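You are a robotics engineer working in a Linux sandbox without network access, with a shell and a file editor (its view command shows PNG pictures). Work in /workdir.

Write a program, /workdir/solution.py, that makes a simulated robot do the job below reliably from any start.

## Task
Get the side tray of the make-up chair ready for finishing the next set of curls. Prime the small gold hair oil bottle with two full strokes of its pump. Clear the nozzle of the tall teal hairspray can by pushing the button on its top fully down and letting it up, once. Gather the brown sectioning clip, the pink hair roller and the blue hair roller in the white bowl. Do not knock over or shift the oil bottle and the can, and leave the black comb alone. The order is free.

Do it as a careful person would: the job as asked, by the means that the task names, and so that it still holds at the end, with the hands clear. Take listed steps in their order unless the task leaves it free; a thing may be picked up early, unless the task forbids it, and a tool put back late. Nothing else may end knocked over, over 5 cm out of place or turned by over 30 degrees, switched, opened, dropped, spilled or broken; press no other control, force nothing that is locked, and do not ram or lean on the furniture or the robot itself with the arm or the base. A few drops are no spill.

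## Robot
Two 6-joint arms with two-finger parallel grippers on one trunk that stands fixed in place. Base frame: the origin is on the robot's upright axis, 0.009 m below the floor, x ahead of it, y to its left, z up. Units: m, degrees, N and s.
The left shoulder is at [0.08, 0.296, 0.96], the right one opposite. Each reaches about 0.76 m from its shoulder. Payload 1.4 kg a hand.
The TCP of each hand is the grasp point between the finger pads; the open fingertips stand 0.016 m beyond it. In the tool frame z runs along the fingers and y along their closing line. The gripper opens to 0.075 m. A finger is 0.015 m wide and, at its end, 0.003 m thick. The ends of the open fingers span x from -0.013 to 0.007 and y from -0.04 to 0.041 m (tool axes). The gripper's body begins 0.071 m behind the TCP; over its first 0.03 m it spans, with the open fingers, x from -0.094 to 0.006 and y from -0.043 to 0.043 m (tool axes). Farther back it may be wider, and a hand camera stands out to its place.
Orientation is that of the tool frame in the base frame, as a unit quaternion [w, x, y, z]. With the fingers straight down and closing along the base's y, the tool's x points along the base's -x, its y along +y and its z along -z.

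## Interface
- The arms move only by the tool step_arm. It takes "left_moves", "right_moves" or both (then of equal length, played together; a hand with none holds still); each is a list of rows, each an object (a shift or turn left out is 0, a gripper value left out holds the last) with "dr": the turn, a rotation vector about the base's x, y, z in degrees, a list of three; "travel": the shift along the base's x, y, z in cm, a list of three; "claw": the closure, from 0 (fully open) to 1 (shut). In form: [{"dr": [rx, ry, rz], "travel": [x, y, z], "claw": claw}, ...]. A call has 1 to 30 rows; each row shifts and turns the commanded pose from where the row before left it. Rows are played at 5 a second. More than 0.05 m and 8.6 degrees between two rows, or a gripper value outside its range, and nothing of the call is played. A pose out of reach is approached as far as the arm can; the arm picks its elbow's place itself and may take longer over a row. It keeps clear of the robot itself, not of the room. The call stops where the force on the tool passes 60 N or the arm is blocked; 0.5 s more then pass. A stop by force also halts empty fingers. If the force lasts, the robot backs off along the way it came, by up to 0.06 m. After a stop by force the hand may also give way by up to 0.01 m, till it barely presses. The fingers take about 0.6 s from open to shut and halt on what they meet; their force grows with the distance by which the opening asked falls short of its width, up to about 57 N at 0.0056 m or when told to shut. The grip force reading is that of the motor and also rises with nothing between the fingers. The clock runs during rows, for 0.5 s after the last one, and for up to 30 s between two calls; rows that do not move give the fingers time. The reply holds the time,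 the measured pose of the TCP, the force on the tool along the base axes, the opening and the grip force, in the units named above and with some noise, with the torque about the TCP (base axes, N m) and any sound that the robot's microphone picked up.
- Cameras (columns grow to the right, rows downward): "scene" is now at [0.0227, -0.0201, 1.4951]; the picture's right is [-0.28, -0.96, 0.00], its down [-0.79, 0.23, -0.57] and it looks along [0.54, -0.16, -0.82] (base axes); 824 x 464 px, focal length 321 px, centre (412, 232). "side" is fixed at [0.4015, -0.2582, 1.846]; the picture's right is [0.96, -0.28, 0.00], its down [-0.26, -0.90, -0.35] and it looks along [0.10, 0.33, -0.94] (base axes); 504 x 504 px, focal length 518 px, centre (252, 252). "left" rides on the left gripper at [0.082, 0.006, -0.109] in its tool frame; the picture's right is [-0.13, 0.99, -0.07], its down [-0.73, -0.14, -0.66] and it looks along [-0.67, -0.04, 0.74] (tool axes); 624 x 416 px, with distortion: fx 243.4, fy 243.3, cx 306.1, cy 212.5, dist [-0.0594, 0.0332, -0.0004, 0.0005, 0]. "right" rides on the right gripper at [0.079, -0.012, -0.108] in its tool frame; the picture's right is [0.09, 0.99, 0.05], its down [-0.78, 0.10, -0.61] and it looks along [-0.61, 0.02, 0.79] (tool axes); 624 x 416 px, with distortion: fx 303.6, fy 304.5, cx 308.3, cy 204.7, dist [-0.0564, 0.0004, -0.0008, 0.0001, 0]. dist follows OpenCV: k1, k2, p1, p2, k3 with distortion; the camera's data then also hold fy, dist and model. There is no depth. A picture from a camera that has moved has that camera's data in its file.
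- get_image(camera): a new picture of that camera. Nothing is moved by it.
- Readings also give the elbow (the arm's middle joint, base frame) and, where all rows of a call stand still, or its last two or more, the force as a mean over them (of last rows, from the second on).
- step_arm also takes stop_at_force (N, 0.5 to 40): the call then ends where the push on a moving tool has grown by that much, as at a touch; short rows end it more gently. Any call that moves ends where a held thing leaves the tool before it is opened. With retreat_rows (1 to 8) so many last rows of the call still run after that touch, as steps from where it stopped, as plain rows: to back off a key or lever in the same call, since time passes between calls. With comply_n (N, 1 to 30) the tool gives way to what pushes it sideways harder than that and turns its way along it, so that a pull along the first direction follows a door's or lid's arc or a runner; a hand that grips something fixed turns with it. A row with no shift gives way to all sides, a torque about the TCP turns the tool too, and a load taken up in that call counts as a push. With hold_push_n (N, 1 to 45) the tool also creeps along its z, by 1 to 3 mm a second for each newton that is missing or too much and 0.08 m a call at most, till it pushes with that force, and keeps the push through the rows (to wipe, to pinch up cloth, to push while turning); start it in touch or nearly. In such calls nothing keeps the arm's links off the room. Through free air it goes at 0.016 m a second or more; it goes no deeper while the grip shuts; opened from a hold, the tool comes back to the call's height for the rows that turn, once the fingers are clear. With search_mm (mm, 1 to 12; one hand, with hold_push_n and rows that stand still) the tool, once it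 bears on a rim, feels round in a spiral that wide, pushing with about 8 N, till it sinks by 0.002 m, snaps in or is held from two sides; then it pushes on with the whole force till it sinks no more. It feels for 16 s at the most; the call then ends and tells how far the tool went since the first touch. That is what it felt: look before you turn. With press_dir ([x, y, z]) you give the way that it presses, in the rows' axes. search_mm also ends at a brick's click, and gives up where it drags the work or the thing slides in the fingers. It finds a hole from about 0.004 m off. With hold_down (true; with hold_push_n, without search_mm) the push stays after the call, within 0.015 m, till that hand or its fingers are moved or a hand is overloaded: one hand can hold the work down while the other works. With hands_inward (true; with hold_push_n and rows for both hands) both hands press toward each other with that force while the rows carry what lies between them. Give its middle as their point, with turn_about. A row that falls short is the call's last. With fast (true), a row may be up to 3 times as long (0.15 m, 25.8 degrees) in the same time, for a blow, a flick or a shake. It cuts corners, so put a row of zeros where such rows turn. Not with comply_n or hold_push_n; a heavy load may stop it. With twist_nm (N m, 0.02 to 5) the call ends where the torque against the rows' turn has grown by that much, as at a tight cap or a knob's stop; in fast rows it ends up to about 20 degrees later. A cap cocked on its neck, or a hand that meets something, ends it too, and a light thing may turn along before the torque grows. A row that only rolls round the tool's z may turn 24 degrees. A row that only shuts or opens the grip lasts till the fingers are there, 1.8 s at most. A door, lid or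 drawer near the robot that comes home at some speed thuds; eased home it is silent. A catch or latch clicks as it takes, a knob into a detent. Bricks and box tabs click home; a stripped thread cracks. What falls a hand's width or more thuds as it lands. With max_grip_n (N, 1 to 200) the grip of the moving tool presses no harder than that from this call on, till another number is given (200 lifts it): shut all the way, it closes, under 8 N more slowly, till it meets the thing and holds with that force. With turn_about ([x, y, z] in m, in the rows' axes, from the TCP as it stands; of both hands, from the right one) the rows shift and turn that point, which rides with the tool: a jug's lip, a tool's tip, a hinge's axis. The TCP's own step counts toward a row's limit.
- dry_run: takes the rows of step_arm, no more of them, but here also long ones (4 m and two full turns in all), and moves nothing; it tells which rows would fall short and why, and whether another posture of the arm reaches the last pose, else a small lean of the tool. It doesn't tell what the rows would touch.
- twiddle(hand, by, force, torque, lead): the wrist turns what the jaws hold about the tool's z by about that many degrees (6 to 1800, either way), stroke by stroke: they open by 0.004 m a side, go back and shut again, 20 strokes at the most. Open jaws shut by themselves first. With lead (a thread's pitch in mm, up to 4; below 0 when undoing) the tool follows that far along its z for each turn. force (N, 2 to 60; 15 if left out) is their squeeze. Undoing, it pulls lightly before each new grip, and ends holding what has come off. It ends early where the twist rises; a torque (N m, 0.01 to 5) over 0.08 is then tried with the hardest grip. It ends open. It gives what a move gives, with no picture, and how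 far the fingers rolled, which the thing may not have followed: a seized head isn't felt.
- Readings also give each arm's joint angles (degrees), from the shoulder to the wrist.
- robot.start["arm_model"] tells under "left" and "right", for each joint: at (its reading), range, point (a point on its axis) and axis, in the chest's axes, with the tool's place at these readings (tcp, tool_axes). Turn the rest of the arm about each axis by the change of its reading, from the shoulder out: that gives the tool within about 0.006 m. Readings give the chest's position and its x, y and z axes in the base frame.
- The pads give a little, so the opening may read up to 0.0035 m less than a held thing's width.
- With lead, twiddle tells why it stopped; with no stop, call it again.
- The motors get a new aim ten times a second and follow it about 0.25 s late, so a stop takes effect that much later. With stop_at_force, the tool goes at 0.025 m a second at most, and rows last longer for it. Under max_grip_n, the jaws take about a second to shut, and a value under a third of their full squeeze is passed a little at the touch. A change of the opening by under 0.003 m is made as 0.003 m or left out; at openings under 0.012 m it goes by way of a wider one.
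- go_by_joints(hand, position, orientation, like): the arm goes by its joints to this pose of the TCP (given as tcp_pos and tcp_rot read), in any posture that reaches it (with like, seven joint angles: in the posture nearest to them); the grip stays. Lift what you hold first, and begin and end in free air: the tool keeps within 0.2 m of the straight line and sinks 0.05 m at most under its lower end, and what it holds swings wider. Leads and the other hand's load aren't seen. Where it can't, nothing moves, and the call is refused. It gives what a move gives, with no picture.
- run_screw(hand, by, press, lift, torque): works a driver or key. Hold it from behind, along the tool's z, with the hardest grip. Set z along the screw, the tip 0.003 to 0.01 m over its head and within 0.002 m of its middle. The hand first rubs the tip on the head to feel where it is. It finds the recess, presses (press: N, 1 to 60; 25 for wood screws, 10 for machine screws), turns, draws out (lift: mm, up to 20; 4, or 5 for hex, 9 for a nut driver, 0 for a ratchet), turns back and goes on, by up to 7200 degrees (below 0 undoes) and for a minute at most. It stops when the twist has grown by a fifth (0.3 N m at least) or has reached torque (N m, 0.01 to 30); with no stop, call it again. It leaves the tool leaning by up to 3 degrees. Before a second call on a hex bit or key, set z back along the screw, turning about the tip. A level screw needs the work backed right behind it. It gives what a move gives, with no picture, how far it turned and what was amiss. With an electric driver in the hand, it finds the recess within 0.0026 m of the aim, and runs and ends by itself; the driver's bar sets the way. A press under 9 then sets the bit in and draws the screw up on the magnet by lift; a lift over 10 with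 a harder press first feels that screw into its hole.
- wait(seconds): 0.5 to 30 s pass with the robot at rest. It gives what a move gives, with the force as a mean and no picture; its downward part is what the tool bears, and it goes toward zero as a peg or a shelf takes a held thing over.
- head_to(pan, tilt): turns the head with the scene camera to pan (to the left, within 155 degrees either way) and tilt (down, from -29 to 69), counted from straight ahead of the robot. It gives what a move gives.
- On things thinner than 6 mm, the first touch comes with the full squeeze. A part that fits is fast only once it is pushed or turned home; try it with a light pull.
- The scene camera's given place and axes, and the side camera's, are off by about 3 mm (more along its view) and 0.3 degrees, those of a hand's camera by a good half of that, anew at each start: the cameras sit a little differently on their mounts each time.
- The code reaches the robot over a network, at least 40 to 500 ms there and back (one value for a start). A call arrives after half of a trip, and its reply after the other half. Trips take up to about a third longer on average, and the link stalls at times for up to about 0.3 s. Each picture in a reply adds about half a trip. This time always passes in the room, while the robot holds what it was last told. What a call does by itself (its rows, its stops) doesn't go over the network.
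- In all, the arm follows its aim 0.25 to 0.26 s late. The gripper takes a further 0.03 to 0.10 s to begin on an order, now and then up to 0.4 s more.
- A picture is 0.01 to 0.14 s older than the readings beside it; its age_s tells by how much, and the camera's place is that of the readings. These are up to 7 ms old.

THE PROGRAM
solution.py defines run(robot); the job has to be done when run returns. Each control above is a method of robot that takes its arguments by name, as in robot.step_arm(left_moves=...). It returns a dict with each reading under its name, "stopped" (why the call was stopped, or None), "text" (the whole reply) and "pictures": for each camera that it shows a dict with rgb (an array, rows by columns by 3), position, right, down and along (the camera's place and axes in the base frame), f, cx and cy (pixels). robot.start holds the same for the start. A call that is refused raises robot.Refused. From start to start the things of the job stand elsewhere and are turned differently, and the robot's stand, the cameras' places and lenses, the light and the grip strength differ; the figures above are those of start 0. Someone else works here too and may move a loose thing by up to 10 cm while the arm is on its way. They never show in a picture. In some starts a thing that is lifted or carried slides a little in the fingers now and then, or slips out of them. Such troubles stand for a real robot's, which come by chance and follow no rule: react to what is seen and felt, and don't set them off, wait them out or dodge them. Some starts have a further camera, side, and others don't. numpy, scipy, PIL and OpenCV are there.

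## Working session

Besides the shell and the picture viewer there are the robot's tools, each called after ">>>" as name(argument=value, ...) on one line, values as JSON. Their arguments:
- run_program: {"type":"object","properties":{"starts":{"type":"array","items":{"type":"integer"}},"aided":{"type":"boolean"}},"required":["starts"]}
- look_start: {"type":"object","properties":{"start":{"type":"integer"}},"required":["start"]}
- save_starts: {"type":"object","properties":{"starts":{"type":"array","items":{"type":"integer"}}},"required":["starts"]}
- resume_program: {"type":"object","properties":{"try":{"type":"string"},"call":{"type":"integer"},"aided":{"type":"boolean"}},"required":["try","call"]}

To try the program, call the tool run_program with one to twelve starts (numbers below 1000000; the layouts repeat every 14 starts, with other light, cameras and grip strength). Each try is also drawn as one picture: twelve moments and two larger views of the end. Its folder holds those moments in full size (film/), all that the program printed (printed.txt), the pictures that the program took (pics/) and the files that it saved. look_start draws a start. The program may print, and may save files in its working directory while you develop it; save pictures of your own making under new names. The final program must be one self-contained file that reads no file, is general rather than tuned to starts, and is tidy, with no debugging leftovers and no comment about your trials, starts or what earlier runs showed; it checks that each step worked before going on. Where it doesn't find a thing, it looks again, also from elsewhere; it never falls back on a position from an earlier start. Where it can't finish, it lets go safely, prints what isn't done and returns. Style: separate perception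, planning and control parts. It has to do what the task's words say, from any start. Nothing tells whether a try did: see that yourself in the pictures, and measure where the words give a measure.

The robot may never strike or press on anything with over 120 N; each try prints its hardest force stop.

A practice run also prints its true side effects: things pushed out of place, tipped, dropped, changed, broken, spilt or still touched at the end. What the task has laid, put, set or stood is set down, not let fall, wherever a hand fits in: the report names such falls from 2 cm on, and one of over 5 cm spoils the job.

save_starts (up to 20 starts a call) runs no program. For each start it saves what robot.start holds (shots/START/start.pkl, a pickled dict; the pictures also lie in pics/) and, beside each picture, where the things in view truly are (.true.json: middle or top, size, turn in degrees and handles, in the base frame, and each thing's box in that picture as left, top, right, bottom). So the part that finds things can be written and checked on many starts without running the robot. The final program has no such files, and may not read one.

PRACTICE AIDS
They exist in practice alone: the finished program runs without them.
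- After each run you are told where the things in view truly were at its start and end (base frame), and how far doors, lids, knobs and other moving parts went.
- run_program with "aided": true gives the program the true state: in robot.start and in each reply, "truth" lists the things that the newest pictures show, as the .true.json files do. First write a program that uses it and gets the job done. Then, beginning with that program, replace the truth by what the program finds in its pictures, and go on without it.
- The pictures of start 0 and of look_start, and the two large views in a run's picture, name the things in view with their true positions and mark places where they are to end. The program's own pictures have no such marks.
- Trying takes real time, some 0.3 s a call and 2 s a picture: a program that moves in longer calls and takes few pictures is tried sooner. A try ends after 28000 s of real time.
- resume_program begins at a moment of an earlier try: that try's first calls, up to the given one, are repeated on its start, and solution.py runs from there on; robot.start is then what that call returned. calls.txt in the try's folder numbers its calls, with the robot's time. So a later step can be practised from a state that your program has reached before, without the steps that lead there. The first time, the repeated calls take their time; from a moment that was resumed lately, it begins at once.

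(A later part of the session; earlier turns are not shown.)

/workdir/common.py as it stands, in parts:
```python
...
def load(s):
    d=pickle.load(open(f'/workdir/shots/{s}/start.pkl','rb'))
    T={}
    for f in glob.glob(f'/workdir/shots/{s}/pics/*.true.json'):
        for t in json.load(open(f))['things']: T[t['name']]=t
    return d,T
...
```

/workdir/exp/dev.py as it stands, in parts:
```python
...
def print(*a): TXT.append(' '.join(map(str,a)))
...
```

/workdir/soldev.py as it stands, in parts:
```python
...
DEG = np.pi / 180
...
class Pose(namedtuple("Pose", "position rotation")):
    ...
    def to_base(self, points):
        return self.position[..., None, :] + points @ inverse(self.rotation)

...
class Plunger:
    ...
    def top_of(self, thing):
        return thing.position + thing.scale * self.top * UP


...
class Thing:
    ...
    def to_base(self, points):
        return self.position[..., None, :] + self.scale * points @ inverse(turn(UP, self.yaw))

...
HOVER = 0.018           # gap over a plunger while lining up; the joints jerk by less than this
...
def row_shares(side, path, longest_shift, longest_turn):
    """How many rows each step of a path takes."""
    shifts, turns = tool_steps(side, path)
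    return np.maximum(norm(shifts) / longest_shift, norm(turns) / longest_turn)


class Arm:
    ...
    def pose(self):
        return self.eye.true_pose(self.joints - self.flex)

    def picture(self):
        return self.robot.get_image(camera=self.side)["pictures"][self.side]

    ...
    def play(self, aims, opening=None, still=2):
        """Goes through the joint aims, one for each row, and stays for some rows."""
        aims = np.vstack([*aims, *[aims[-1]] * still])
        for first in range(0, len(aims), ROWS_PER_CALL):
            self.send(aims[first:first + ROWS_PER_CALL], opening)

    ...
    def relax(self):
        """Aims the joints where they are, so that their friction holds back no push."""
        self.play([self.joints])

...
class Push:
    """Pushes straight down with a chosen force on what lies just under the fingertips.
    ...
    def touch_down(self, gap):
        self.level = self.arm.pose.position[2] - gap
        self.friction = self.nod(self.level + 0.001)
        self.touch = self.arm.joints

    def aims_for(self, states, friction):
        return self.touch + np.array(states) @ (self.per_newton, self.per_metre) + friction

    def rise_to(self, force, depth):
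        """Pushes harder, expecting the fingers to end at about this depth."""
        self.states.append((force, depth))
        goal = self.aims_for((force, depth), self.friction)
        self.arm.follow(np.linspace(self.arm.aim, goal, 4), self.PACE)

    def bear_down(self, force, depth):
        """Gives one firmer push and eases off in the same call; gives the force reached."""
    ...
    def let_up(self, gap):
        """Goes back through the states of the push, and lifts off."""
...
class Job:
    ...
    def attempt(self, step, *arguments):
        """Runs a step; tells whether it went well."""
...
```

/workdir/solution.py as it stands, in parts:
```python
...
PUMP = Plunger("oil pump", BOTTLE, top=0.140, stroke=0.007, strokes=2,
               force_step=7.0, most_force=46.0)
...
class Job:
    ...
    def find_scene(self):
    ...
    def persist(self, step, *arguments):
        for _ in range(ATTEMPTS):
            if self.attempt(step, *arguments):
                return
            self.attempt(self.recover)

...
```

View /workdir/v/a.png

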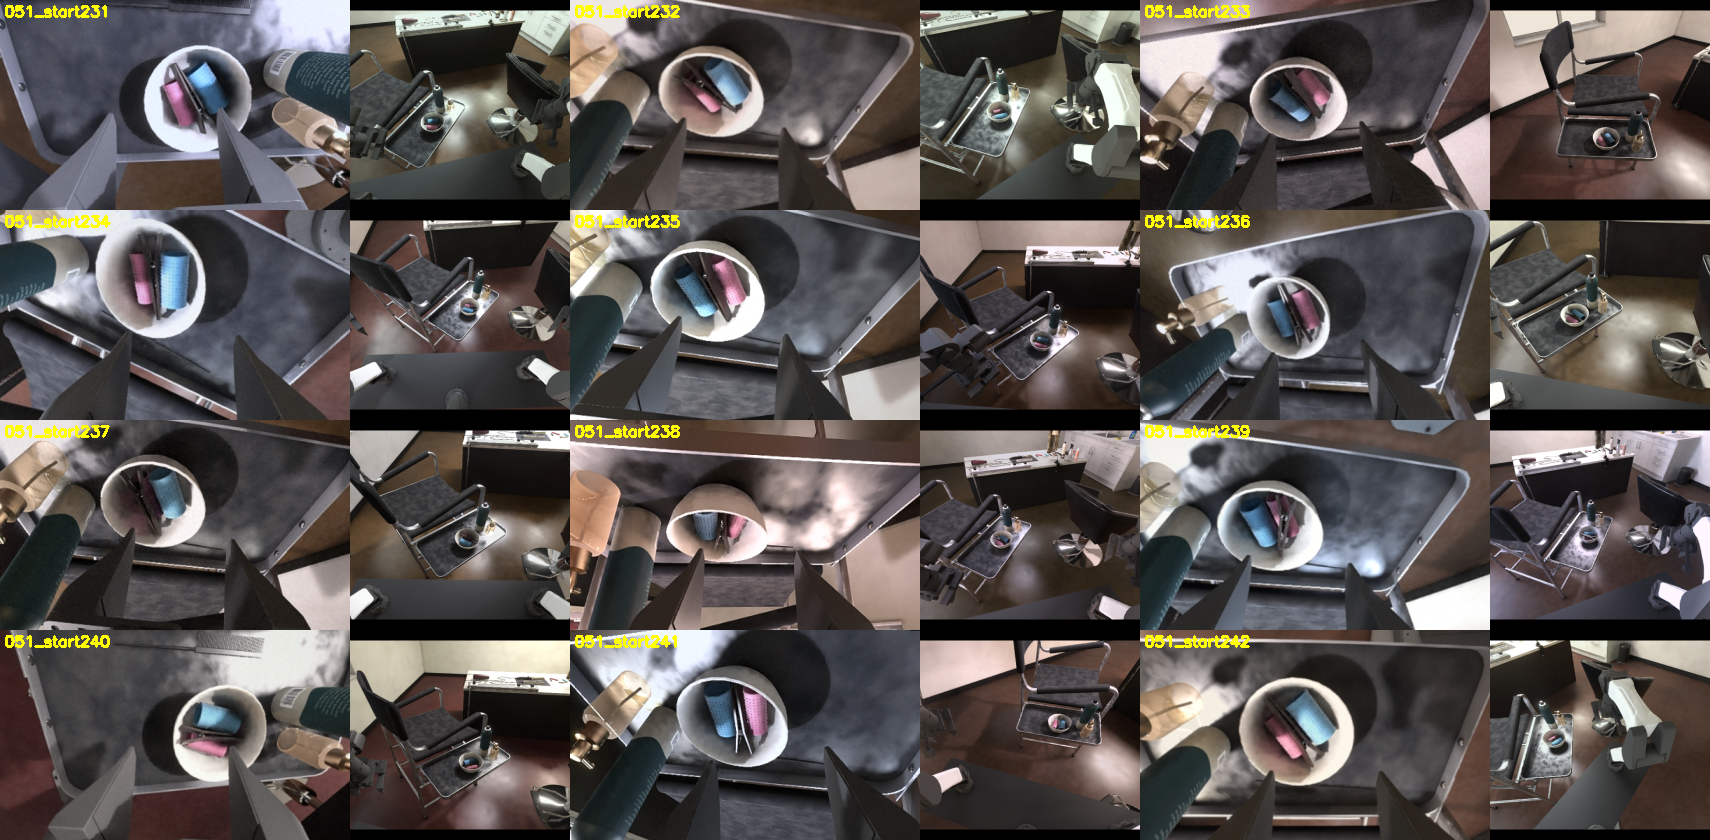

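```bash
cd /workdir && for f in exp/peak.py exp/drop.py exp/dev.py build.sh mkexp.py dv.sh pv.sh; do echo "=== $f"; cat $f | cut -c1-220; done
```

```text
=== exp/peak.py
EXTRA=[1.0,1.25,1.5,1.75,2.0]
def bear_down(self,force,depth):
    arm,(force_now,depth_now)=self.arm,self.states[-1]
    one=np.array([arm.aim,arm.aim+self.per_newton])
    step=1/row_shares(arm.side,one,0.046,8.3*DEG)[0]
    e=EXTRA.pop(0);top=min(self.most_passing+e*step,self.utmost)
    forces=np.concatenate([np.arange(top,force_now,-step)[::-1],np.arange(top,0.85*force_now,-step)-step])
    depths=np.interp(forces,(force_now,top),(depth_now,depth))
    aims=self.aims_for(np.column_stack([forces,depths]),self.friction)
    sh,tw=tool_steps(arm.side,aims)
    print(f'extra {e} passing {self.most_passing:.1f} step {step:.2f} top {top:.1f} utmost {self.utmost:.0f} peak row {forces.argmax()+1} max {norm(sh).max():.4f} {norm(tw).max()/DEG:.2f}')
    try: arm.play(aims)
    except Trouble as t: print(str(t)[:120]);EXTRA.clear();raise
    return top
Push.bear_down=bear_down
def do(self):
    self.find_scene()
    class Many(list):
        def __len__(s): return 0 if EXTRA else 2
    self.strokes[PUMP]=Many()
    self.persist(self.work,PUMP)
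Job.do=do
Job.undone=lambda s:[]
=== exp/drop.py
body='''
_send=Arm.send;DROP={};RND=[]
def send(arm,aims,opening=None):
    if not RND: RND.append(np.random.default_rng(int(REC.start['right_tcp_pos'][0]*1e4+REC.start['left_tcp_pos'][2]*1e4)))
    r=RND[0]
    if arm.held and opening is None and arm.opening>.005:
        k=arm.held.kind
        DROP.setdefault(k,int(r.choice([0,1,1,1])))
        DROP[k]-=1
        if DROP[k]==-1:
            n=max(1,int(len(aims)*r.uniform(.4,.8)))
            _send(arm,aims[:n])
            arm.read(arm.robot.step_arm(**{arm.side+'_moves':[{'claw':float(1-(arm.opening+.008)/.075)},{},{}]}))
            print('TEST drop',k.name,n,len(aims),arm.pose.position.round(3),'call',len(LOG)-1)
            arm.back_off();raise Trouble('left the tool')
    _send(arm,aims,opening)
Arm.send=send
Job.work=lambda s,p:s.strokes[p].extend([True]*p.strokes)
'''
open('/workdir/solution.py','w').write(open('/workdir/soldev.py').read()+body)
=== exp/dev.py


# ---- development wrapper
import pickle, time
np.set_printoptions(suppress=True,linewidth=250)
LOG=[];_run=run;_print=print;TXT=[]
def print(*a): TXT.append(' '.join(map(str,a)))
class Rec:
    def __init__(s,r): s.r=r; s.start=r.start; s.Refused=r.Refused; LOG.append(('start',{},r.start)); s.last=dict(r.start); s.T={t['name']:t for t in r.start.get('truth',[])}
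    def __getattr__(s,n):
        f=getattr(s.r,n)
        def g(**k):
            o=f(**k); LOG.append((n,k,o)); s.last.update(o); s.T.update({t['name']:t for t in o.get('truth',[])})
            return o
        return g
SHORT={CAN:'can',BOTTLE:'bot',BOWL:'bowl',BLUE_ROLLER:'blue',PINK_ROLLER:'pink',CLIP:'clip',TRAY:'tray'}
TN={CAN:'teal hairspray button',BOTTLE:'hair oil bottle',BOWL:'tint bowl',BLUE_ROLLER:'medium hair roller',PINK_ROLLER:'small hair roller',CLIP:'sectioning clip'}
def overlay(view,things,name):
    im=view.rgb[:,:,::-1].astype(np.uint8).copy()
    cv2.drawContours(im,cv2.findContours(view.covered,cv2.RETR_LIST,1)[0],-1,(0,0,255))
    for t in things:
        _,px,_,_,sh=traced(view,t,things)
        for p in px[sh]: cv2.circle(im,tuple(np.rint(p*8).astype(int).tolist()),6,(0,255,0),-1,cv2.LINE_AA,3)
    cv2.putText(im,name,(5,18),0,.6,(0,255,255),2);cv2.imwrite(f'o_{name}.jpg',im)
def wrap(cls,name,after):
    f=getattr(cls,name)
    def g(*a,**k):
        t=time.process_time();o=f(*a,**k);after(o,time.process_time()-t,*a,**k);return o
    g.__name__=name;setattr(cls,name,g)
def _learn(o,dt,eye,view,scene):
    v=view.placed(*eye.camera());ts=[*scene.things.values(),scene.tray]
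    print(f'  #{len(LOG)-1} look {eye.side[0]} t={REC.last["clock"]:.0f} err',(eye.error[:6]/DEG).round(1),(eye.error[6:]*1000).round(),' '.join('%s %.2f/%.1f'%(SHORT[t.kind],*edge_score(v,t,ts,2)) for t in ts if edge_sc
    overlay(v,ts,f'{len(LOG)-1:03d}')
wrap(HandEye,'learn',_learn)
STATES=[];_l2=HandEye.learn
def _dump(eye,scene): return dict(eye={k:(tuple(v) if isinstance(v,Pose) else copy.copy(v)) for k,v in vars(eye).items()},things={SHORT[t.kind]:(t.position,t.yaw,t.scale,scene.doubts[t.kind]) for t in [*scene.things.valu
def _l3(eye,view,scene):
    b=_dump(eye,scene);o=_l2(eye,view,scene);STATES.append((len(LOG)-1,np.packbits(view.covered),b,_dump(eye,scene)));return o
HandEye.learn=_l3
_st=search_tray
def search_tray(view,kind,*a,**k):
    t=time.process_time();o=_st(view,kind,*a,**k);tr=REC.T.get(TN[kind])
    if o[0] is not None: print(f'  search {SHORT[kind]} {o[1]:.2f} at',o[0].position.round(3),f'{o[0].yaw/DEG:.0f}','true',tr and (tr['centre'],tr.get('yaw')),f'{time.process_time()-t:.1f}s');return o
def _choose(p,dt,job,*a):
    pl=job.planner(p.side);R=p.target.rotation
    print(f'plan {p.side} cost {p.cost:.2f} at',p.target.position.round(3),f'tilt {np.arccos(-R[2,2].clip(-1,1))/DEG:.0f} q',(pl.eye.joints_for(p.target)/DEG).round(),f'{dt:.1f}s')
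wrap(Job,'choose',_choose)
wrap(Arm,'settle',lambda o,dt,arm,pose,*a,**k:print(f'   #{len(LOG)-1} settle',((arm.pose.position-pose.position)*1000).round(1),'F',REC.last.get(arm.side+'_mean force')))
wrap(Arm,'set_opening',lambda o,dt,arm,w:print(f'   #{len(LOG)-1} opening {w:.3f} ->',arm.opening,REC.last[arm.side+'_finger_force'],arm.held and REC.T.get(TN[arm.held.kind],{}).get('centre')))
def _push(o,dt,p,f,*a):
    print(f'   #{len(LOG)-1} push {f:.1f}{"*%.2f"%o if o else ""}/{p.most_lasting:.0f},{p.most_passing:.0f} F',REC.last.get(p.arm.side+'_mean force'),'lag',((p.arm.aim-p.arm.joints)/DEG).round(1),[(REC.T[n]['now'],REC.T[
wrap(Push,'touch_down',_push);wrap(Push,'let_up',_push);wrap(Push,'rise_to',_push);wrap(Push,'bear_down',_push)
wrap(Push,'nod',lambda o,dt,p,d:print(f'   #{len(LOG)-1} nod {(p.arm.pose.position[2]-d)*1000:.1f} {o[1]/DEG:.2f}'))
wrap(Arm,'back_off',lambda o,dt,a:print(f'   #{len(LOG)-1} back_off'))
ONLY=None
if ONLY=='press': Job.gather=lambda s,k:None
if ONLY=='gather': Job.work=lambda s,p:s.strokes[p].extend([True]*p.strokes)
def _at(th,dt,job,arm,kind):
    if kind in (CAN,BOTTLE):
        off=arm.pose.to_base((PUSH_STYLES[PUMP if kind is BOTTLE else BUTTON][0]*(1,-np.sign(arm.pose.rotation[2,1]),1))[None])[0]-th.to_base((PUMP if kind is BOTTLE else BUTTON).top*UP[None])[0]
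        print('     tip',(off@turn(UP,bearing(arm.pose.rotation[:,2]))*1000).round(1),f'scale {th.scale:.3f}')
wrap(Job,'look_at',_at)
def run(robot):
    global REC
    REC=Rec(robot)
    try: _run(REC)
    finally:
        pickle.dump(STATES,open('states.pkl','wb'));pickle.dump(LOG,open('log.pkl','wb'));open('dev.txt','w').write('\n'.join(TXT)+'\n')
        _print('\n'.join(t[:160] for t in TXT if not t.startswith((' ','plan'))))
=== build.sh
#!/bin/bash
cd /workdir; cat src/*.py > sol.py; cat sol.py exp/dev.py > soldev.py
if [ "$1" = final ]; then cp sol.py solution.py; else cp soldev.py solution.py; fi
=== mkexp.py
import sys,pickle,glob
from fric import *
def state(run,call,side='right'):
    L=pickle.load(open(f'/workdir/runs/{run}/log.pkl','rb'))
    a=Arm.__new__(Arm);a.side=side;a.read(L[0][2]);cmd=pose_at(side,a.joints)
    for i,(n,k,o) in enumerate(L[:call+1]):
        if n=='step_arm' and side+'_moves' in k:
            for row in k[side+'_moves']:
                cmd=Pose(cmd.position+np.array(row['travel'])/100,Rotation.from_rotvec(np.array(row.get('dr',[0,0,0]))*DEG).as_matrix()@cmd.rotation)
    S=[s for s in pickle.load(open(f'/workdir/runs/{run}/states.pkl','rb')) if s[0]<=call+1 and s[3]['eye']['side']==side][-1][3]
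    return dict(AIM=joints_at(side,cmd),ERR=S['eye']['error'])
def make(body,side='right',**consts):
    s=open('/workdir/sol.py').read()+'\nnp.set_printoptions(suppress=True,linewidth=220)\n'
    s+=f'SIDE={side!r}\n'
    for k,v in consts.items(): s+=f'{k}=np.array({np.array(v).tolist()!r})\n'
    s+='''
class XArm(Arm):
    def read(s,r): s.reply=r;super().read(r)
def mk(robot):
    a=XArm.__new__(XArm);a.robot,a.side,a.aim,a.trim,a.held=robot,SIDE,AIM,np.zeros(6),None;a.read(robot.start)
    a.eye=HandEye.__new__(HandEye);a.eye.side,a.eye.error=SIDE,ERR
    return a
def trail(a,aim):
    P,Q=pose_at(SIDE,aim),pose_at(SIDE,a.joints)
    return '%.3f/%.1f'%(norm(P.position-Q.position),norm(turn_between(P,Q))/DEG)
def show(a,tag=''):
    T={t['name']:t for t in a.reply.get('truth',[])};q=a.joints
    tip=a.pose.to_base(np.array([[0,0,.018]]))[0]
    b=T.get('hair oil bottle',{});p=T.get('oil pump',{})
    print(tag,'%.1f'%a.reply['clock'],trail(a,a.aim),'tip',(tip*1000).round(1),a.reply.get(SIDE+'_mean force'),p.get('now'),b.get('centre'),b.get('tilt'))
'''+body
    open('/workdir/solution.py','w').write(s)
=== dv.sh
#!/bin/bash
# dv.sh run from to
sed -n "${2:-1},${3:-9999}p" /workdir/runs/$1/dev.txt | sed -E 's/ +/ /g; s/ [0-9.]+s$//; s/ miss \[\]//; s/ trim \[[^]]*\]//; s/\[ /[/g' | cut -c1-200
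=== pv.sh
#!/bin/bash
for r in "$@"; do echo "== $r"; grep -E "push|tip|^[a-oq-z]" /workdir/runs/$r/dev.txt | sed -E 's/ +/ /g; s/\[ /[/g; s/ scale.*//' | awk '/push/{printf "\n%s",$0;next}{printf " |%s",$0}' | cut -c1-220; echo; done
```

```bash
cd /workdir && for s in 238 241 242; do echo "== $s"; cat runs/051_start$s/printed.txt; done; ls runs | sed 's/_start.*//' | uniq -c | tr '\n' ' '; ls src
```

```text
== 238
gather: stopped in row 10 (right hand): the held thing left the tool; the commanded pose is now the measured one
gather: the brown sectioning clip is not where it was
The tray is ready.
== 241
gather: the pink hair roller has moved
gather: the brown sectioning clip is not between the fingers
The tray is ready.
== 242
gather: the brown sectioning clip is not where it was
The tray is ready.
      1 002       1 003       1 006       1 007       1 008       1 009       1 010       1 011       1 012       1 013       1 014       6 015       1 016       1 017       1 018       3 019       1 020       4 021       1 022       1 023       1 024       4 025       2 026       8 027      10 028       1 029       1 030      10 031       1 032       3 033       2 034       1 035       2 036       4 037       4 038       4 039       8 040       6 041       7 042       6 043       6 044       1 045       7 046       7 047       2 048       1 049       1 050      12 051 00_head.py
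10_shapes.py
12_arm_model.py
20_vision.py
25_scene.py
30_planning.py
40_control.py
50_task.py
```

```bash
cd /workdir && ./build.sh && cat >> solution.py <<'EOF'

def _do(self):
    self.find_scene()
    self.persist(self.work,PUMP)
    print('strokes',self.strokes[PUMP])
Job.do=_do
Job.undone=lambda s:[]
EOF
grep -n "def _push" -A2 exp/dev.py | cut -c1-420
python - <<'EOF'
import pickle,glob,re,collections
c=collections.Counter()
for f in sorted(glob.glob('/workdir/runs/04[0-5]*/log.pkl'))[:8]:
    for n,k,o in pickle.load(open(f,'rb')):
        for key in o:
            if 'sound' in key.lower() or 'heard' in key.lower(): c[key,str(o[key])[:80]]+=1
print(c)
EOF
```

```text
50:def _push(o,dt,p,f,*a):
51-    print(f'   #{len(LOG)-1} push {f:.1f}{"*%.2f"%o if o else ""}/{p.most_lasting:.0f},{p.most_passing:.0f} F',REC.last.get(p.arm.side+'_mean force'),'lag',((p.arm.aim-p.arm.joints)/DEG).round(1),[(REC.T[n]['now'],REC.T[n]['handles'][0]) for n in ['oil pump' if p.arm.pose.position[2]<.97 else 'teal hairspray button'] if n in REC.T])
52-wrap(Push,'touch_down',_push);wrap(Push,'let_up',_push);wrap(Push,'rise_to',_push);wrap(Push,'bear_down',_push)
Counter({('heard', 'click'): 10})
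```

>>> run_program(starts=[217,221,228,232,234,237,241], aided=true)

```text
start 217: the program ran to its end; ended at 107 s after 49 calls; force stops 0; side effects: none; picture: runs/052_start217/film.png
truly, at the start (base frame, m): oil pump middle [0.515, -0.094, 0.897], slid to -0.0 (shut 0.0, open 0.007); teal hairspray button middle [0.539, -0.035, 1.004], slid to -0.0 (shut 0.0, open 0.003); sectioning clip middle [0.364, 0.156, 0.773], turned -93.0 degrees; tint bowl middle [0.419, 0.032, 0.797], turned 94.0 degrees; small hair roller middle [0.317, 0.083, 0.78], turned 94.0 degrees; medium hair roller middle [0.265, 0.145, 0.784], turned 94.0 degrees; brown clip jaw middle [0.353, 0.156, 0.773], turned to -0.0 degrees (shut 0.0, open 32.0); hair oil bottle middle [0.513, -0.095, 0.826], turned 124.0 degrees; tail comb middle [0.478, 0.14, 0.769], turned 134.0 degrees; firm hold hairspray can middle [0.539, -0.035, 0.88], turned 66.0 degrees; make-up chair middle [0.671, 0.255, 0.615], turned 48.0 degrees
truly, at the end (base frame, m): oil pump middle [0.516, -0.094, 0.897], slid to -0.0 (shut 0.0, open 0.007); teal hairspray button middle [0.539, -0.035, 1.004], slid to -0.0 (shut 0.0, open 0.003); sectioning clip middle [0.364, 0.156, 0.773], turned -93.0 degrees; tint bowl middle [0.419, 0.032, 0.797], turned 94.0 degrees; small hair roller middle [0.317, 0.083, 0.78], turned 94.0 degrees; medium hair roller middle [0.265, 0.145, 0.784], turned 94.0 degrees; firm hold hairspray can middle [0.539, -0.035, 0.88], turned 66.0 degrees; hair oil bottle middle [0.514, -0.095, 0.826], turned 124.0 degrees; tail comb middle [0.478, 0.14, 0.769], turned 134.0 degrees; brown clip jaw middle [0.353, 0.156, 0.773], turned to -0.0 degrees (shut 0.0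, open 32.0)
truly, parts that move: oil pump slides from 0 (shut) to 7 (open) mm: -0 at the start, -0 to 6.7 on the way, -0 at the end; teal hairspray button slides from 0 (shut) to 3 (open) mm: -0 at the start, -0 to -0 on the way, -0 at the end; brown clip jaw turns from 0 (shut) to 32 (open) degrees: -0 at the start, -0 to -0 on the way, -0 at the end
strokes [np.True_, np.True_]
The tray is ready.

start 221: the program ran to its end; ended at 91 s after 45 calls; force stops 0; side effects: none; picture: runs/052_start221/film.png
truly, at the start (base frame, m): oil pump middle [0.632, -0.168, 0.898], slid to -0.0 (shut 0.0, open 0.007); teal hairspray button middle [0.658, -0.109, 1.005], slid to -0.0 (shut 0.0, open 0.003); sectioning clip middle [0.479, 0.106, 0.775], turned -95.0 degrees; tint bowl middle [0.54, -0.039, 0.798], turned 92.0 degrees; small hair roller middle [0.44, 0.016, 0.782], turned 92.0 degrees; medium hair roller middle [0.39, 0.079, 0.785], turned 92.0 degrees; brown clip jaw middle [0.467, 0.106, 0.775], turned to -0.0 degrees (shut 0.0, open 32.0); hair oil bottle middle [0.63, -0.169, 0.827], turned 122.0 degrees; firm hold hairspray can middle [0.658, -0.109, 0.882], turned 64.0 degrees; tail comb middle [0.603, 0.067, 0.77], turned 132.0 degrees
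truly, at the end (base frame, m): oil pump middle [0.63, -0.168, 0.898], slid to -0.0 (shut 0.0, open 0.007); teal hairspray button middle [0.658, -0.109, 1.005], slid to -0.0 (shut 0.0, open 0.003); sectioning clip middle [0.479, 0.106, 0.775], turned -95.0 degrees; tint bowl middle [0.54, -0.039, 0.798], turned 92.0 degrees; small hair roller middle [0.44, 0.016, 0.782], turned 92.0 degrees; medium hair roller middle [0.39, 0.079, 0.785], turned 92.0 degrees; firm hold hairspray can middle [0.658, -0.109, 0.882], turned 64.0 degrees; hair oil bottle middle [0.628, -0.169, 0.827], turned 122.0 degrees; tail comb middle [0.603, 0.067, 0.77], turned 132.0 degrees; brown clip jaw middle [0.467, 0.106, 0.775], turned to -0.0 degrees (shut 0.0, open 32.0)
truly, parts that move: oil pump slides from 0 (shut) to 7 (open) mm: -0 at the start, -0 to 4.4 on the way, -0 at the end; teal hairspray button slides from 0 (shut) to 3 (open) mm: -0 at the start, -0 to -0 on the way, -0 at the end; brown clip jaw turns from 0 (shut) to 32 (open) degrees: -0 at the start, -0 to -0 on the way, -0 at the end
strokes [np.True_, np.True_]
The tray is ready.

start 228: the program ran to its end; ended at 106 s after 54 calls; force stops 0; side effects: none; picture: runs/052_start228/film.png
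truly, at the start (base frame, m): oil pump middle [0.538, -0.392, 0.901], slid to -0.0 (shut 0.0, open 0.007); teal hairspray button middle [0.569, -0.336, 1.007], slid to -0.0 (shut 0.0, open 0.003); sectioning clip middle [0.407, -0.113, 0.777], turned 139.0 degrees; tint bowl middle [0.458, -0.256, 0.801], turned 87.0 degrees; small hair roller middle [0.363, -0.192, 0.784], turned 87.0 degrees; medium hair roller middle [0.319, -0.125, 0.788], turned 87.0 degrees; hair oil bottle middle [0.536, -0.393, 0.83], turned 117.0 degrees; brown clip jaw middle [0.413, -0.103, 0.777], turned to -0.0 degrees (shut 0.0, open 32.0)
truly, at the end (base frame, m): oil pump middle [0.538, -0.392, 0.901], slid to -0.0 (shut 0.0, open 0.007); teal hairspray button middle [0.569, -0.336, 1.007], slid to -0.0 (shut 0.0, open 0.003); sectioning clip middle [0.407, -0.113, 0.777], turned 139.0 degrees; tint bowl middle [0.458, -0.256, 0.801], turned 87.0 degrees; small hair roller middle [0.363, -0.192, 0.784], turned 87.0 degrees; medium hair roller middle [0.319, -0.125, 0.788], turned 87.0 degrees; firm hold hairspray can middle [0.569, -0.336, 0.884], turned 59.0 degrees; hair oil bottle middle [0.536, -0.393, 0.83], turned 117.0 degrees; tail comb middle [0.53, -0.156, 0.773], turned 127.0 degrees; brown clip jaw middle [0.413, -0.103, 0.777], turned to -0.0 degrees (shut 0.0, open 32.0)
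truly, parts that move: oil pump slides from 0 (shut) to 7 (open) mm: -0 at the start, -0 to 5.4 on the way, -0 at the end; teal hairspray button slides from 0 (shut) to 3 (open) mm: -0 at the start, -0 to -0 on the way, -0 at the end; brown clip jaw turns from 0 (shut) to 32 (open) degrees: -0 at the start, -0 to -0 on the way, -0 at the end
strokes [np.True_, np.True_]
The tray is ready.

start 232: the program ran to its end; ended at 102 s after 49 calls; force stops 0; side effects: none; picture: runs/052_start232/film.png
truly, at the start (base frame, m): oil pump middle [0.577, -0.354, 0.904], slid to -0.0 (shut 0.0, open 0.007); teal hairspray button middle [0.611, -0.299, 1.01], slid to -0.0 (shut 0.0, open 0.003); sectioning clip middle [0.478, -0.097, 0.78], turned -26.0 degrees; tint bowl middle [0.504, -0.213, 0.804], turned 84.0 degrees; small hair roller middle [0.413, -0.145, 0.787], turned 84.0 degrees; medium hair roller middle [0.372, -0.076, 0.791], turned 84.0 degrees; brown clip jaw middle [0.474, -0.107, 0.78], turned to -0.0 degrees (shut 0.0, open 32.0); hair oil bottle middle [0.575, -0.355, 0.832], turned 114.0 degrees
truly, at the end (base frame, m): oil pump middle [0.576, -0.353, 0.904], slid to -0.0 (shut 0.0, open 0.007); teal hairspray button middle [0.611, -0.299, 1.01], slid to -0.0 (shut 0.0, open 0.003); sectioning clip middle [0.478, -0.097, 0.78], turned -26.0 degrees; tint bowl middle [0.504, -0.213, 0.804], turned 84.0 degrees; small hair roller middle [0.413, -0.145, 0.787], turned 84.0 degrees; medium hair roller middle [0.372, -0.076, 0.791], turned 84.0 degrees; firm hold hairspray can middle [0.611, -0.299, 0.887], turned 56.0 degrees; hair oil bottle middle [0.574, -0.354, 0.832], turned 114.0 degrees; tail comb middle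 [0.581, -0.117, 0.775], turned 124.0 degrees; brown clip jaw middle [0.474, -0.107, 0.78], turned to -0.0 degrees (shut 0.0, open 32.0)
truly, parts that move: oil pump slides from 0 (shut) to 7 (open) mm: -0 at the start, -0 to 5.9 on the way, -0 at the end; teal hairspray button slides from 0 (shut) to 3 (open) mm: -0 at the start, -0 to -0 on the way, -0 at the end; brown clip jaw turns from 0 (shut) to 32 (open) degrees: -0 at the start, -0 to -0 on the way, -0 at the end
strokes [np.True_, np.True_]
The tray is ready.

start 234: the program ran to its end; ended at 95 s after 50 calls; force stops 0; side effects: none; picture: runs/052_start234/film.png
truly, at the start (base frame, m): oil pump middle [0.596, -0.218, 0.906], slid to -0.0 (shut 0.0, open 0.007); teal hairspray button middle [0.617, -0.157, 1.013], slid to -0.0 (shut 0.0, open 0.003); sectioning clip middle [0.437, 0.048, 0.783], turned -45.0 degrees; tint bowl middle [0.494, -0.098, 0.806], turned 97.0 degrees; small hair roller middle [0.389, -0.051, 0.79], turned 97.0 degrees; medium hair roller middle [0.334, 0.007, 0.793], turned 97.0 degrees; hair oil bottle middle [0.594, -0.22, 0.835], turned 127.0 degrees; firm hold hairspray can middle [0.617, -0.157, 0.89], turned 69.0 degrees; tail comb middle [0.547, 0.014, 0.778], turned 137.0 degrees; brown clip jaw middle [0.43, 0.04, 0.783], turned to -0.0 degrees (shut 0.0, open 32.0)
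truly, at the end (base frame, m): oil pump middle [0.596, -0.218, 0.906], slid to -0.0 (shut 0.0, open 0.007); teal hairspray button middle [0.617, -0.157, 1.013], slid to -0.0 (shut 0.0, open 0.003); sectioning clip middle [0.437, 0.048, 0.783], turned -45.0 degrees; tint bowl middle [0.494, -0.098, 0.806], turned 97.0 degrees; small hair roller middle [0.389, -0.051, 0.79], turned 97.0 degrees; medium hair roller middle [0.334, 0.007, 0.793], turned 97.0 degrees; firm hold hairspray can middle [0.617, -0.157, 0.89], turned 69.0 degrees; hair oil bottle middle [0.594, -0.219, 0.835], turned 127.0 degrees; tail comb middle [0.547, 0.014, 0.778], turned 137.0 degrees; brown clip jaw middle [0.43, 0.04, 0.783], turned to -0.0 degrees (shut 0.0, open 32.0)
truly, parts that move: oil pump slides from 0 (shut) to 7 (open) mm: -0 at the start, -0 to 6.3 on the way, -0 at the end; teal hairspray button slides from 0 (shut) to 3 (open) mm: -0 at the start, -0 to -0 on the way, -0 at the end; brown clip jaw turns from 0 (shut) to 32 (open) degrees: -0 at the start, -0 to -0 on the way, -0 at the end
strokes [np.True_, np.True_]
The tray is ready.

start 237: the program ran to its end; ended at 95 s after 51 calls; force stops 0; side effects: none; picture: runs/052_start237/film.png
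truly, at the start (base frame, m): oil pump middle [0.48, -0.19, 0.905], slid to -0.0 (shut 0.0, open 0.007); teal hairspray button middle [0.514, -0.136, 1.012], slid to -0.0 (shut 0.0, open 0.003); sectioning clip middle [0.393, 0.086, 0.782], turned -72.0 degrees; tint bowl middle [0.408, -0.049, 0.806], turned 84.0 degrees; small hair roller middle [0.317, 0.02, 0.789], turned 84.0 degrees; medium hair roller middle [0.276, 0.089, 0.793], turned 84.0 degrees; hair oil bottle middle [0.478, -0.191, 0.834], turned 114.0 degrees; firm hold hairspray can middle [0.514, -0.136, 0.889], turned 56.0 degrees; brown clip jaw middle [0.383, 0.081, 0.782], turned to -0.0 degrees (shut 0.0, open 32.0); tail comb middle [0.486, 0.047, 0.777], turned 124.0 degrees
truly, at the end (base frame, m): oil pump middle [0.479, -0.191, 0.905], slid to -0.0 (shut 0.0, open 0.007); teal hairspray button middle [0.514, -0.136, 1.012], slid to -0.0 (shut 0.0, open 0.003); sectioning clip middle [0.393, 0.086, 0.782], turned -72.0 degrees; tint bowl middle [0.408, -0.049, 0.806], turned 84.0 degrees; small hair roller middle [0.317, 0.02, 0.789], turned 84.0 degrees; medium hair roller middle [0.276, 0.089, 0.793], turned 84.0 degrees; firm hold hairspray can middle [0.514, -0.136, 0.889], turned 56.0 degrees; hair oil bottle middle [0.477, -0.192, 0.834], turned 114.0 degrees; tail comb middle [0.486, 0.047, 0.777], turned 124.0 degrees; brown clip jaw middle [0.383, 0.081, 0.782], turned to -0.0 degrees (shut 0.0, open 32.0)
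truly, parts that move: oil pump slides from 0 (shut) to 7 (open) mm: -0 at the start, -0 to 6.3 on the way, -0 at the end; teal hairspray button slides from 0 (shut) to 3 (open) mm: -0 at the start, -0 to -0 on the way, -0 at the end; brown clip jaw turns from 0 (shut) to 32 (open) degrees: -0 at the start, -0 to -0 on the way, -0 at the end
strokes [np.True_, np.True_]
The tray is ready.

start 241: the program ran to its end; ended at 101 s after 49 calls; force stops 0; side effects: none; picture: runs/052_start241/film.png
truly, at the start (base frame, m): oil pump middle [0.562, -0.165, 0.889], slid to -0.0 (shut 0.0, open 0.007); teal hairspray button middle [0.621, -0.138, 0.996], slid to -0.0 (shut 0.0, open 0.003); sectioning clip middle [0.638, 0.147, 0.766], turned 69.0 degrees; tint bowl middle [0.578, -0.007, 0.789], turned 51.0 degrees; small hair roller middle [0.539, 0.1, 0.773], turned 51.0 degrees; medium hair roller middle [0.542, 0.18, 0.776], turned 51.0 degrees; hair oil bottle middle [0.56, -0.164, 0.818], turned 81.0 degrees; firm hold hairspray can middle [0.621, -0.138, 0.872], turned 23.0 degrees; brown clip jaw middle [0.649, 0.144, 0.766], turned to -0.0 degrees (shut 0.0, open 32.0); tail comb middle [0.695, 0.031, 0.761], turned 91.0 degrees
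truly, at the end (base frame, m): oil pump middle [0.562, -0.165, 0.889], slid to -0.0 (shut 0.0, open 0.007); teal hairspray button middle [0.621, -0.138, 0.996], slid to -0.0 (shut 0.0, open 0.003); sectioning clip middle [0.638, 0.147, 0.766], turned 69.0 degrees; tint bowl middle [0.578, -0.007, 0.789], turned 51.0 degrees; small hair roller middle [0.539, 0.1, 0.773], turned 51.0 degrees; medium hair roller middle [0.542, 0.18, 0.776], turned 51.0 degrees; firm hold hairspray can middle [0.621, -0.138, 0.872], turned 23.0 degrees; hair oil bottle middle [0.56, -0.165, 0.818], turned 81.0 degrees; tail comb middle [0.695, 0.031, 0.761], turned 91.0 degrees; brown clip jaw middle [0.649, 0.144, 0.766], turned to -0.0 degrees (shut 0.0, open 32.0)
truly, parts that move: oil pump slides from 0 (shut) to 7 (open) mm: -0 at the start, -0 to 6.4 on the way, -0 at the end; teal hairspray button slides from 0 (shut) to 3 (open) mm: -0 at the start, -0 to -0 on the way, -0 at the end; brown clip jaw turns from 0 (shut) to 32 (open) degrees: -0 at the start, -0 to -0 on the way, -0 at the end
strokes [np.True_, np.True_]
The tray is ready.
```

```bash
cd /workdir && for s in 217 221 228 232 234 237 241; do echo "== $s"; grep push runs/052_start$s/dev.txt | sed -E 's/ +/ /g; s/lag \[[^]]*\]//; s/, \[0\.[0-9]+, [^]]*\]\)\]//' | head -8 | cut -c1-120; done; python - <<'EOF'
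import pickle,glob
for f in sorted(glob.glob('/workdir/runs/052*/log.pkl'))+sorted(glob.glob('/workdir/runs/04[0-1]*/log.pkl'))[:4]:
    L=pickle.load(open(f,'rb'))
    print(f.split('/')[-2],[(i,o['heard']) for i,(n,k,o) in enumerate(L) if 'heard' in o])
EOF
```

```text
== 217
 #12 push 0.0/34,47 F [-3.04, 0.24, 2.41]  [(-0.0
 #14 push 6.8/34,47 F [-1.85, -0.76, 9.49]  [(-0.0
 #16 push 13.7/34,47 F [-0.97, -0.73, 15.97]  [(0.0003
 #18 push 20.5/34,47 F [-1.36, -0.58, 21.85]  [(0.0027
 #20 push 27.4/34,47 F [1.72, -0.52, 27.17]  [(0.0046
 #22 push 34.2/34,47 F [0.85, 1.16, 32.86]  [(0.0067
 #24 push 38.2*38.23/34,47 F [-1.47, -0.6, 26.53]  [(0.0043
 #27 push 0.0/34,47 F [3.41, 0.34, -3.06]  [(-0.0
== 221
 #12 push 0.0/28,57 F [-2.49, -0.05, 2.05]  [(-0.0
 #14 push 7.0/28,57 F [-0.45, 0.1, 9.15]  [(-0.0
 #16 push 14.0/28,57 F [-2.3, 0.92, 16.13]  [(0.0003
 #18 push 21.0/28,57 F [-2.06, 0.47, 22.2]  [(0.0026
 #20 push 28.0/28,57 F [-0.27, 1.41, 27.46]  [(0.0044
 #22 push 38.4*38.43/28,57 F [1.17, 0.39, 22.71]  [(0.0028
 #25 push 0.0/28,57 F [1.74, 0.44, -2.05]  [(-0.0
 #30 push 0.0/28,54 F [-7.34, 1.03, 1.68]  [(-0.0
== 228
 #17 push 0.0/35,51 F [-0.76, 0.71, 1.38]  [(-0.0
 #19 push 6.9/35,51 F [-3.01, 2.21, 9.64]  [(-0.0
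 #21 push 13.8/35,51 F [0.08, -0.69, 14.98]  [(-0.0
 #23 push 20.7/35,51 F [0.15, 0.34, 21.01]  [(0.0016
 #25 push 27.7/35,51 F [2.52, -1.07, 26.5]  [(0.0036
 #27 push 34.6/35,51 F [2.68, -1.22, 32.48]  [(0.0053
 #29 push 43.1*43.09/35,51 F [0.47, 0.56, 26.4]  [(0.0034
 #32 push 0.0/35,51 F [1.89, -1.16, -1.8]  [(-0.0
== 232
 #12 push 0.0/33,50 F [0.67, -0.94, 1.95]  [(-0.0
 #14 push 6.7/33,50 F [-2.2, 0.96, 9.18]  [(-0.0
 #16 push 13.4/33,50 F [-2.52, 1.44, 16.47]  [(0.0001
 #18 push 20.1/33,50 F [-1.18, 1.12, 22.4]  [(0.0024
 #20 push 26.8/33,50 F [1.17, 1.26, 27.05]  [(0.0039
 #22 push 33.5/33,50 F [0.96, -0.02, 33.88]  [(0.0059
 #24 push 41.3*41.32/33,50 F [2.96, -0.15, 26.09]  [(0.0036
 #27 push 0.0/33,50 F [0.56, 0.77, -2.91]  [(-0.0
== 234
 #12 push 0.0/32,56 F [-3.29, 0.2, 2.0]  [(-0.0
 #14 push 6.3/32,56 F [-1.62, 0.24, 8.58]  [(-0.0
 #16 push 12.7/32,56 F [-3.74, 1.11, 15.42]  [(0.0001
 #18 push 19.0/32,56 F [-1.16, 0.19, 20.92]  [(0.0022
 #20 push 25.4/32,56 F [1.77, -0.35, 26.22]  [(0.004
 #22 push 31.7/32,56 F [-1.43, 0.73, 32.82]  [(0.0063
 #24 push 36.6*36.60/32,56 F [0.45, 0.95, 26.16]  [(0.0044
 #27 push 0.0/32,56 F [1.96, -0.66, -1.82]  [(-0.0
== 237
 #12 push 0.0/36,55 F [-2.15, -0.44, 2.41]  [(-0.0
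 #14 push 7.1/36,55 F [0.01, -1.09, 9.17]  [(-0.0
 #16 push 14.3/36,55 F [-0.3, 0.07, 16.13]  [(0.0002
 #18 push 21.4/36,55 F [-0.45, -0.94, 22.22]  [(0.0024
 #20 push 28.6/36,55 F [2.31, 0.5, 25.85]  [(0.004
 #22 push 35.7/36,55 F [1.58, 0.37, 34.41]  [(0.0063
 #24 push 40.9*40.93/36,55 F [0.81, -0.34, 25.65]  [(0.0039
 #27 push 0.0/36,55 F [1.75, 0.78, -3.46]  [(-0.0
== 241
 #12 push 0.0/34,49 F [-2.88, -1.9, 2.68]  [(-0.0
 #14 push 6.7/34,49 F [-2.64, -2.41, 9.14]  [(-0.0
 #16 push 13.5/34,49 F [0.22, 0.81, 15.31]  [(-0.0
 #18 push 20.2/34,49 F [-1.96, -2.1, 22.09]  [(0.0024
 #20 push 26.9/34,49 F [0.79, -0.49, 26.96]  [(0.0042
 #22 push 33.7/34,49 F [1.3, -0.7, 33.33]  [(0.0061
 #24 push 38.3*38.30/34,49 F [0.48, -0.63, 26.82]  [(0.0042
 #28 push 0.0/34,49 F [2.35, 1.95, -2.73]  [(-0.0
052_start217 []
052_start221 []
052_start228 []
052_start232 []
052_start234 []
052_start237 []
052_start241 []
040_start42 [(74, 'click')]
040_start50 [(84, 'click')]
040_start51 [(76, 'click')]
040_start52 [(89, 'click')]
```

```bash
cd /workdir && cat > exp/brief.py <<'EOF'

def _stroke(self,arm,plunger,contact):
    off=arm.pose.to_base(contact[None])[0]-plunger.top_of(self.scene.things[plunger.kind])
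    arm.relax();push=Push(arm,contact);push.touch_down(off[2])
    top=push.most_lasting;low=top-10.5
    def now():
        arm.picture();return REC.T['oil pump']['now']*1000
    for f in np.linspace(0,low,4)[1:]: push.rise_to(f,0.0025)
    print(f'held {low:.1f} N: {now():.1f} mm')
    if not CUT:
        push.bear_down(top,0.005);print(f'after brief push to {top:.1f} N: {now():.1f} mm')
    else:
        one=np.array([arm.aim,arm.aim+push.per_newton]);step=0.5/row_shares(arm.side,one,0.046,8.3*DEG)[0]
        forces=np.arange(top,low,-step)[::-1]
        arm.play(push.aims_for(np.column_stack([forces,np.interp(forces,(low,top),(0.0025,0.005))]),push.friction),still=0)
        print(f'cut at the peak {top:.1f} N: {REC.T["oil pump"]["now"]*1000:.1f} / {now():.1f} mm')
        arm.play([arm.aim],still=10);print(f'held on for 2.7 s: {now():.1f} mm')
        push.states.append((top,0.005))
    push.let_up(HOVER);self.strokes[plunger]+=[True,True]
Job.stroke=_stroke
def _do(self):
    self.find_scene();self.attempt(self.work,PUMP)
Job.do=_do
Job.undone=lambda s:['(probe only)']
EOF
(cat soldev.py; echo "CUT=False"; cat exp/brief.py) > solution.py
```

```text
(no output)
```

>>> run_program(starts=[221,228], aided=true)

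```text
start 221: the program ran to its end; ended at 51 s after 23 calls; force stops 0; side effects: hair oil pump was pressed out of turn; picture: runs/053_start221/film.png
truly, at the start (base frame, m): oil pump middle [0.632, -0.168, 0.898], slid to -0.0 (shut 0.0, open 0.007); teal hairspray button middle [0.658, -0.109, 1.005], slid to -0.0 (shut 0.0, open 0.003); sectioning clip middle [0.479, 0.106, 0.775], turned -95.0 degrees; tint bowl middle [0.54, -0.039, 0.798], turned 92.0 degrees; small hair roller middle [0.44, 0.016, 0.782], turned 92.0 degrees; medium hair roller middle [0.39, 0.079, 0.785], turned 92.0 degrees; brown clip jaw middle [0.467, 0.106, 0.775], turned to -0.0 degrees (shut 0.0, open 32.0); hair oil bottle middle [0.63, -0.169, 0.827], turned 122.0 degrees; firm hold hairspray can middle [0.658, -0.109, 0.882], turned 64.0 degrees; tail comb middle [0.603, 0.067, 0.77], turned 132.0 degrees
truly, at the end (base frame, m): oil pump middle [0.632, -0.168, 0.898], slid to -0.0 (shut 0.0, open 0.007); teal hairspray button middle [0.658, -0.109, 1.005], slid to -0.0 (shut 0.0, open 0.003); sectioning clip middle [0.479, 0.106, 0.775], turned -95.0 degrees; tint bowl middle [0.54, -0.039, 0.798], turned 92.0 degrees; small hair roller middle [0.44, 0.016, 0.782], turned 92.0 degrees; medium hair roller middle [0.39, 0.079, 0.785], turned 92.0 degrees; firm hold hairspray can middle [0.658, -0.109, 0.882], turned 64.0 degrees; hair oil bottle middle [0.63, -0.169, 0.827], turned 122.0 degrees; tail comb middle [0.603, 0.067, 0.77], turned 132.0 degrees; brown clip jaw middle [0.467, 0.106, 0.775], turned to -0.0 degrees (shut 0.0, open 32.0)
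truly, parts that move: oil pump slides from 0 (shut) to 7 (open) mm: -0 at the start, -0 to 1.3 on the way, -0 at the end; teal hairspray button slides from 0 (shut) to 3 (open) mm: -0 at the start, -0 to -0 on the way, -0 at the end; brown clip jaw turns from 0 (shut) to 32 (open) degrees: -0 at the start, -0 to -0 on the way, -0 at the end
held 17.7 N: 1.3 mm
after brief push to 28.2 N: 0.5 mm
Not done: (probe only)

start 228: the program ran to its end; ended at 58 s after 24 calls; force stops 0; side effects: hair oil pump was pressed out of turn; picture: runs/053_start228/film.png
truly, at the start (base frame, m): oil pump middle [0.538, -0.392, 0.901], slid to -0.0 (shut 0.0, open 0.007); teal hairspray button middle [0.569, -0.336, 1.007], slid to -0.0 (shut 0.0, open 0.003); sectioning clip middle [0.407, -0.113, 0.777], turned 139.0 degrees; tint bowl middle [0.458, -0.256, 0.801], turned 87.0 degrees; small hair roller middle [0.363, -0.192, 0.784], turned 87.0 degrees; medium hair roller middle [0.319, -0.125, 0.788], turned 87.0 degrees; hair oil bottle middle [0.536, -0.393, 0.83], turned 117.0 degrees; brown clip jaw middle [0.413, -0.103, 0.777], turned to -0.0 degrees (shut 0.0, open 32.0)
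truly, at the end (base frame, m): oil pump middle [0.538, -0.392, 0.901], slid to -0.0 (shut 0.0, open 0.007); teal hairspray button middle [0.569, -0.336, 1.007], slid to -0.0 (shut 0.0, open 0.003); sectioning clip middle [0.407, -0.113, 0.777], turned 139.0 degrees; tint bowl middle [0.458, -0.256, 0.801], turned 87.0 degrees; small hair roller middle [0.363, -0.192, 0.784], turned 87.0 degrees; medium hair roller middle [0.319, -0.125, 0.788], turned 87.0 degrees; firm hold hairspray can middle [0.569, -0.336, 0.884], turned 59.0 degrees; hair oil bottle middle [0.536, -0.393, 0.83], turned 117.0 degrees; tail comb middle [0.53, -0.156, 0.773], turned 127.0 degrees; brown clip jaw middle [0.413, -0.103, 0.777], turned to -0.0 degrees (shut 0.0, open 32.0)
truly, parts that move: oil pump slides from 0 (shut) to 7 (open) mm: -0 at the start, -0 to 2.8 on the way, -0 at the end; teal hairspray button slides from 0 (shut) to 3 (open) mm: -0 at the start, -0 to -0 on the way, -0 at the end; brown clip jaw turns from 0 (shut) to 32 (open) degrees: -0 at the start, -0 to -0 on the way, -0 at the end
held 24.0 N: 2.8 mm
after brief push to 34.5 N: 1.0 mm
Not done: (probe only)
```

```bash
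cd /workdir && (cat soldev.py; echo "CUT=True"; cat exp/brief.py) > solution.py
```

```text
(no output)
```

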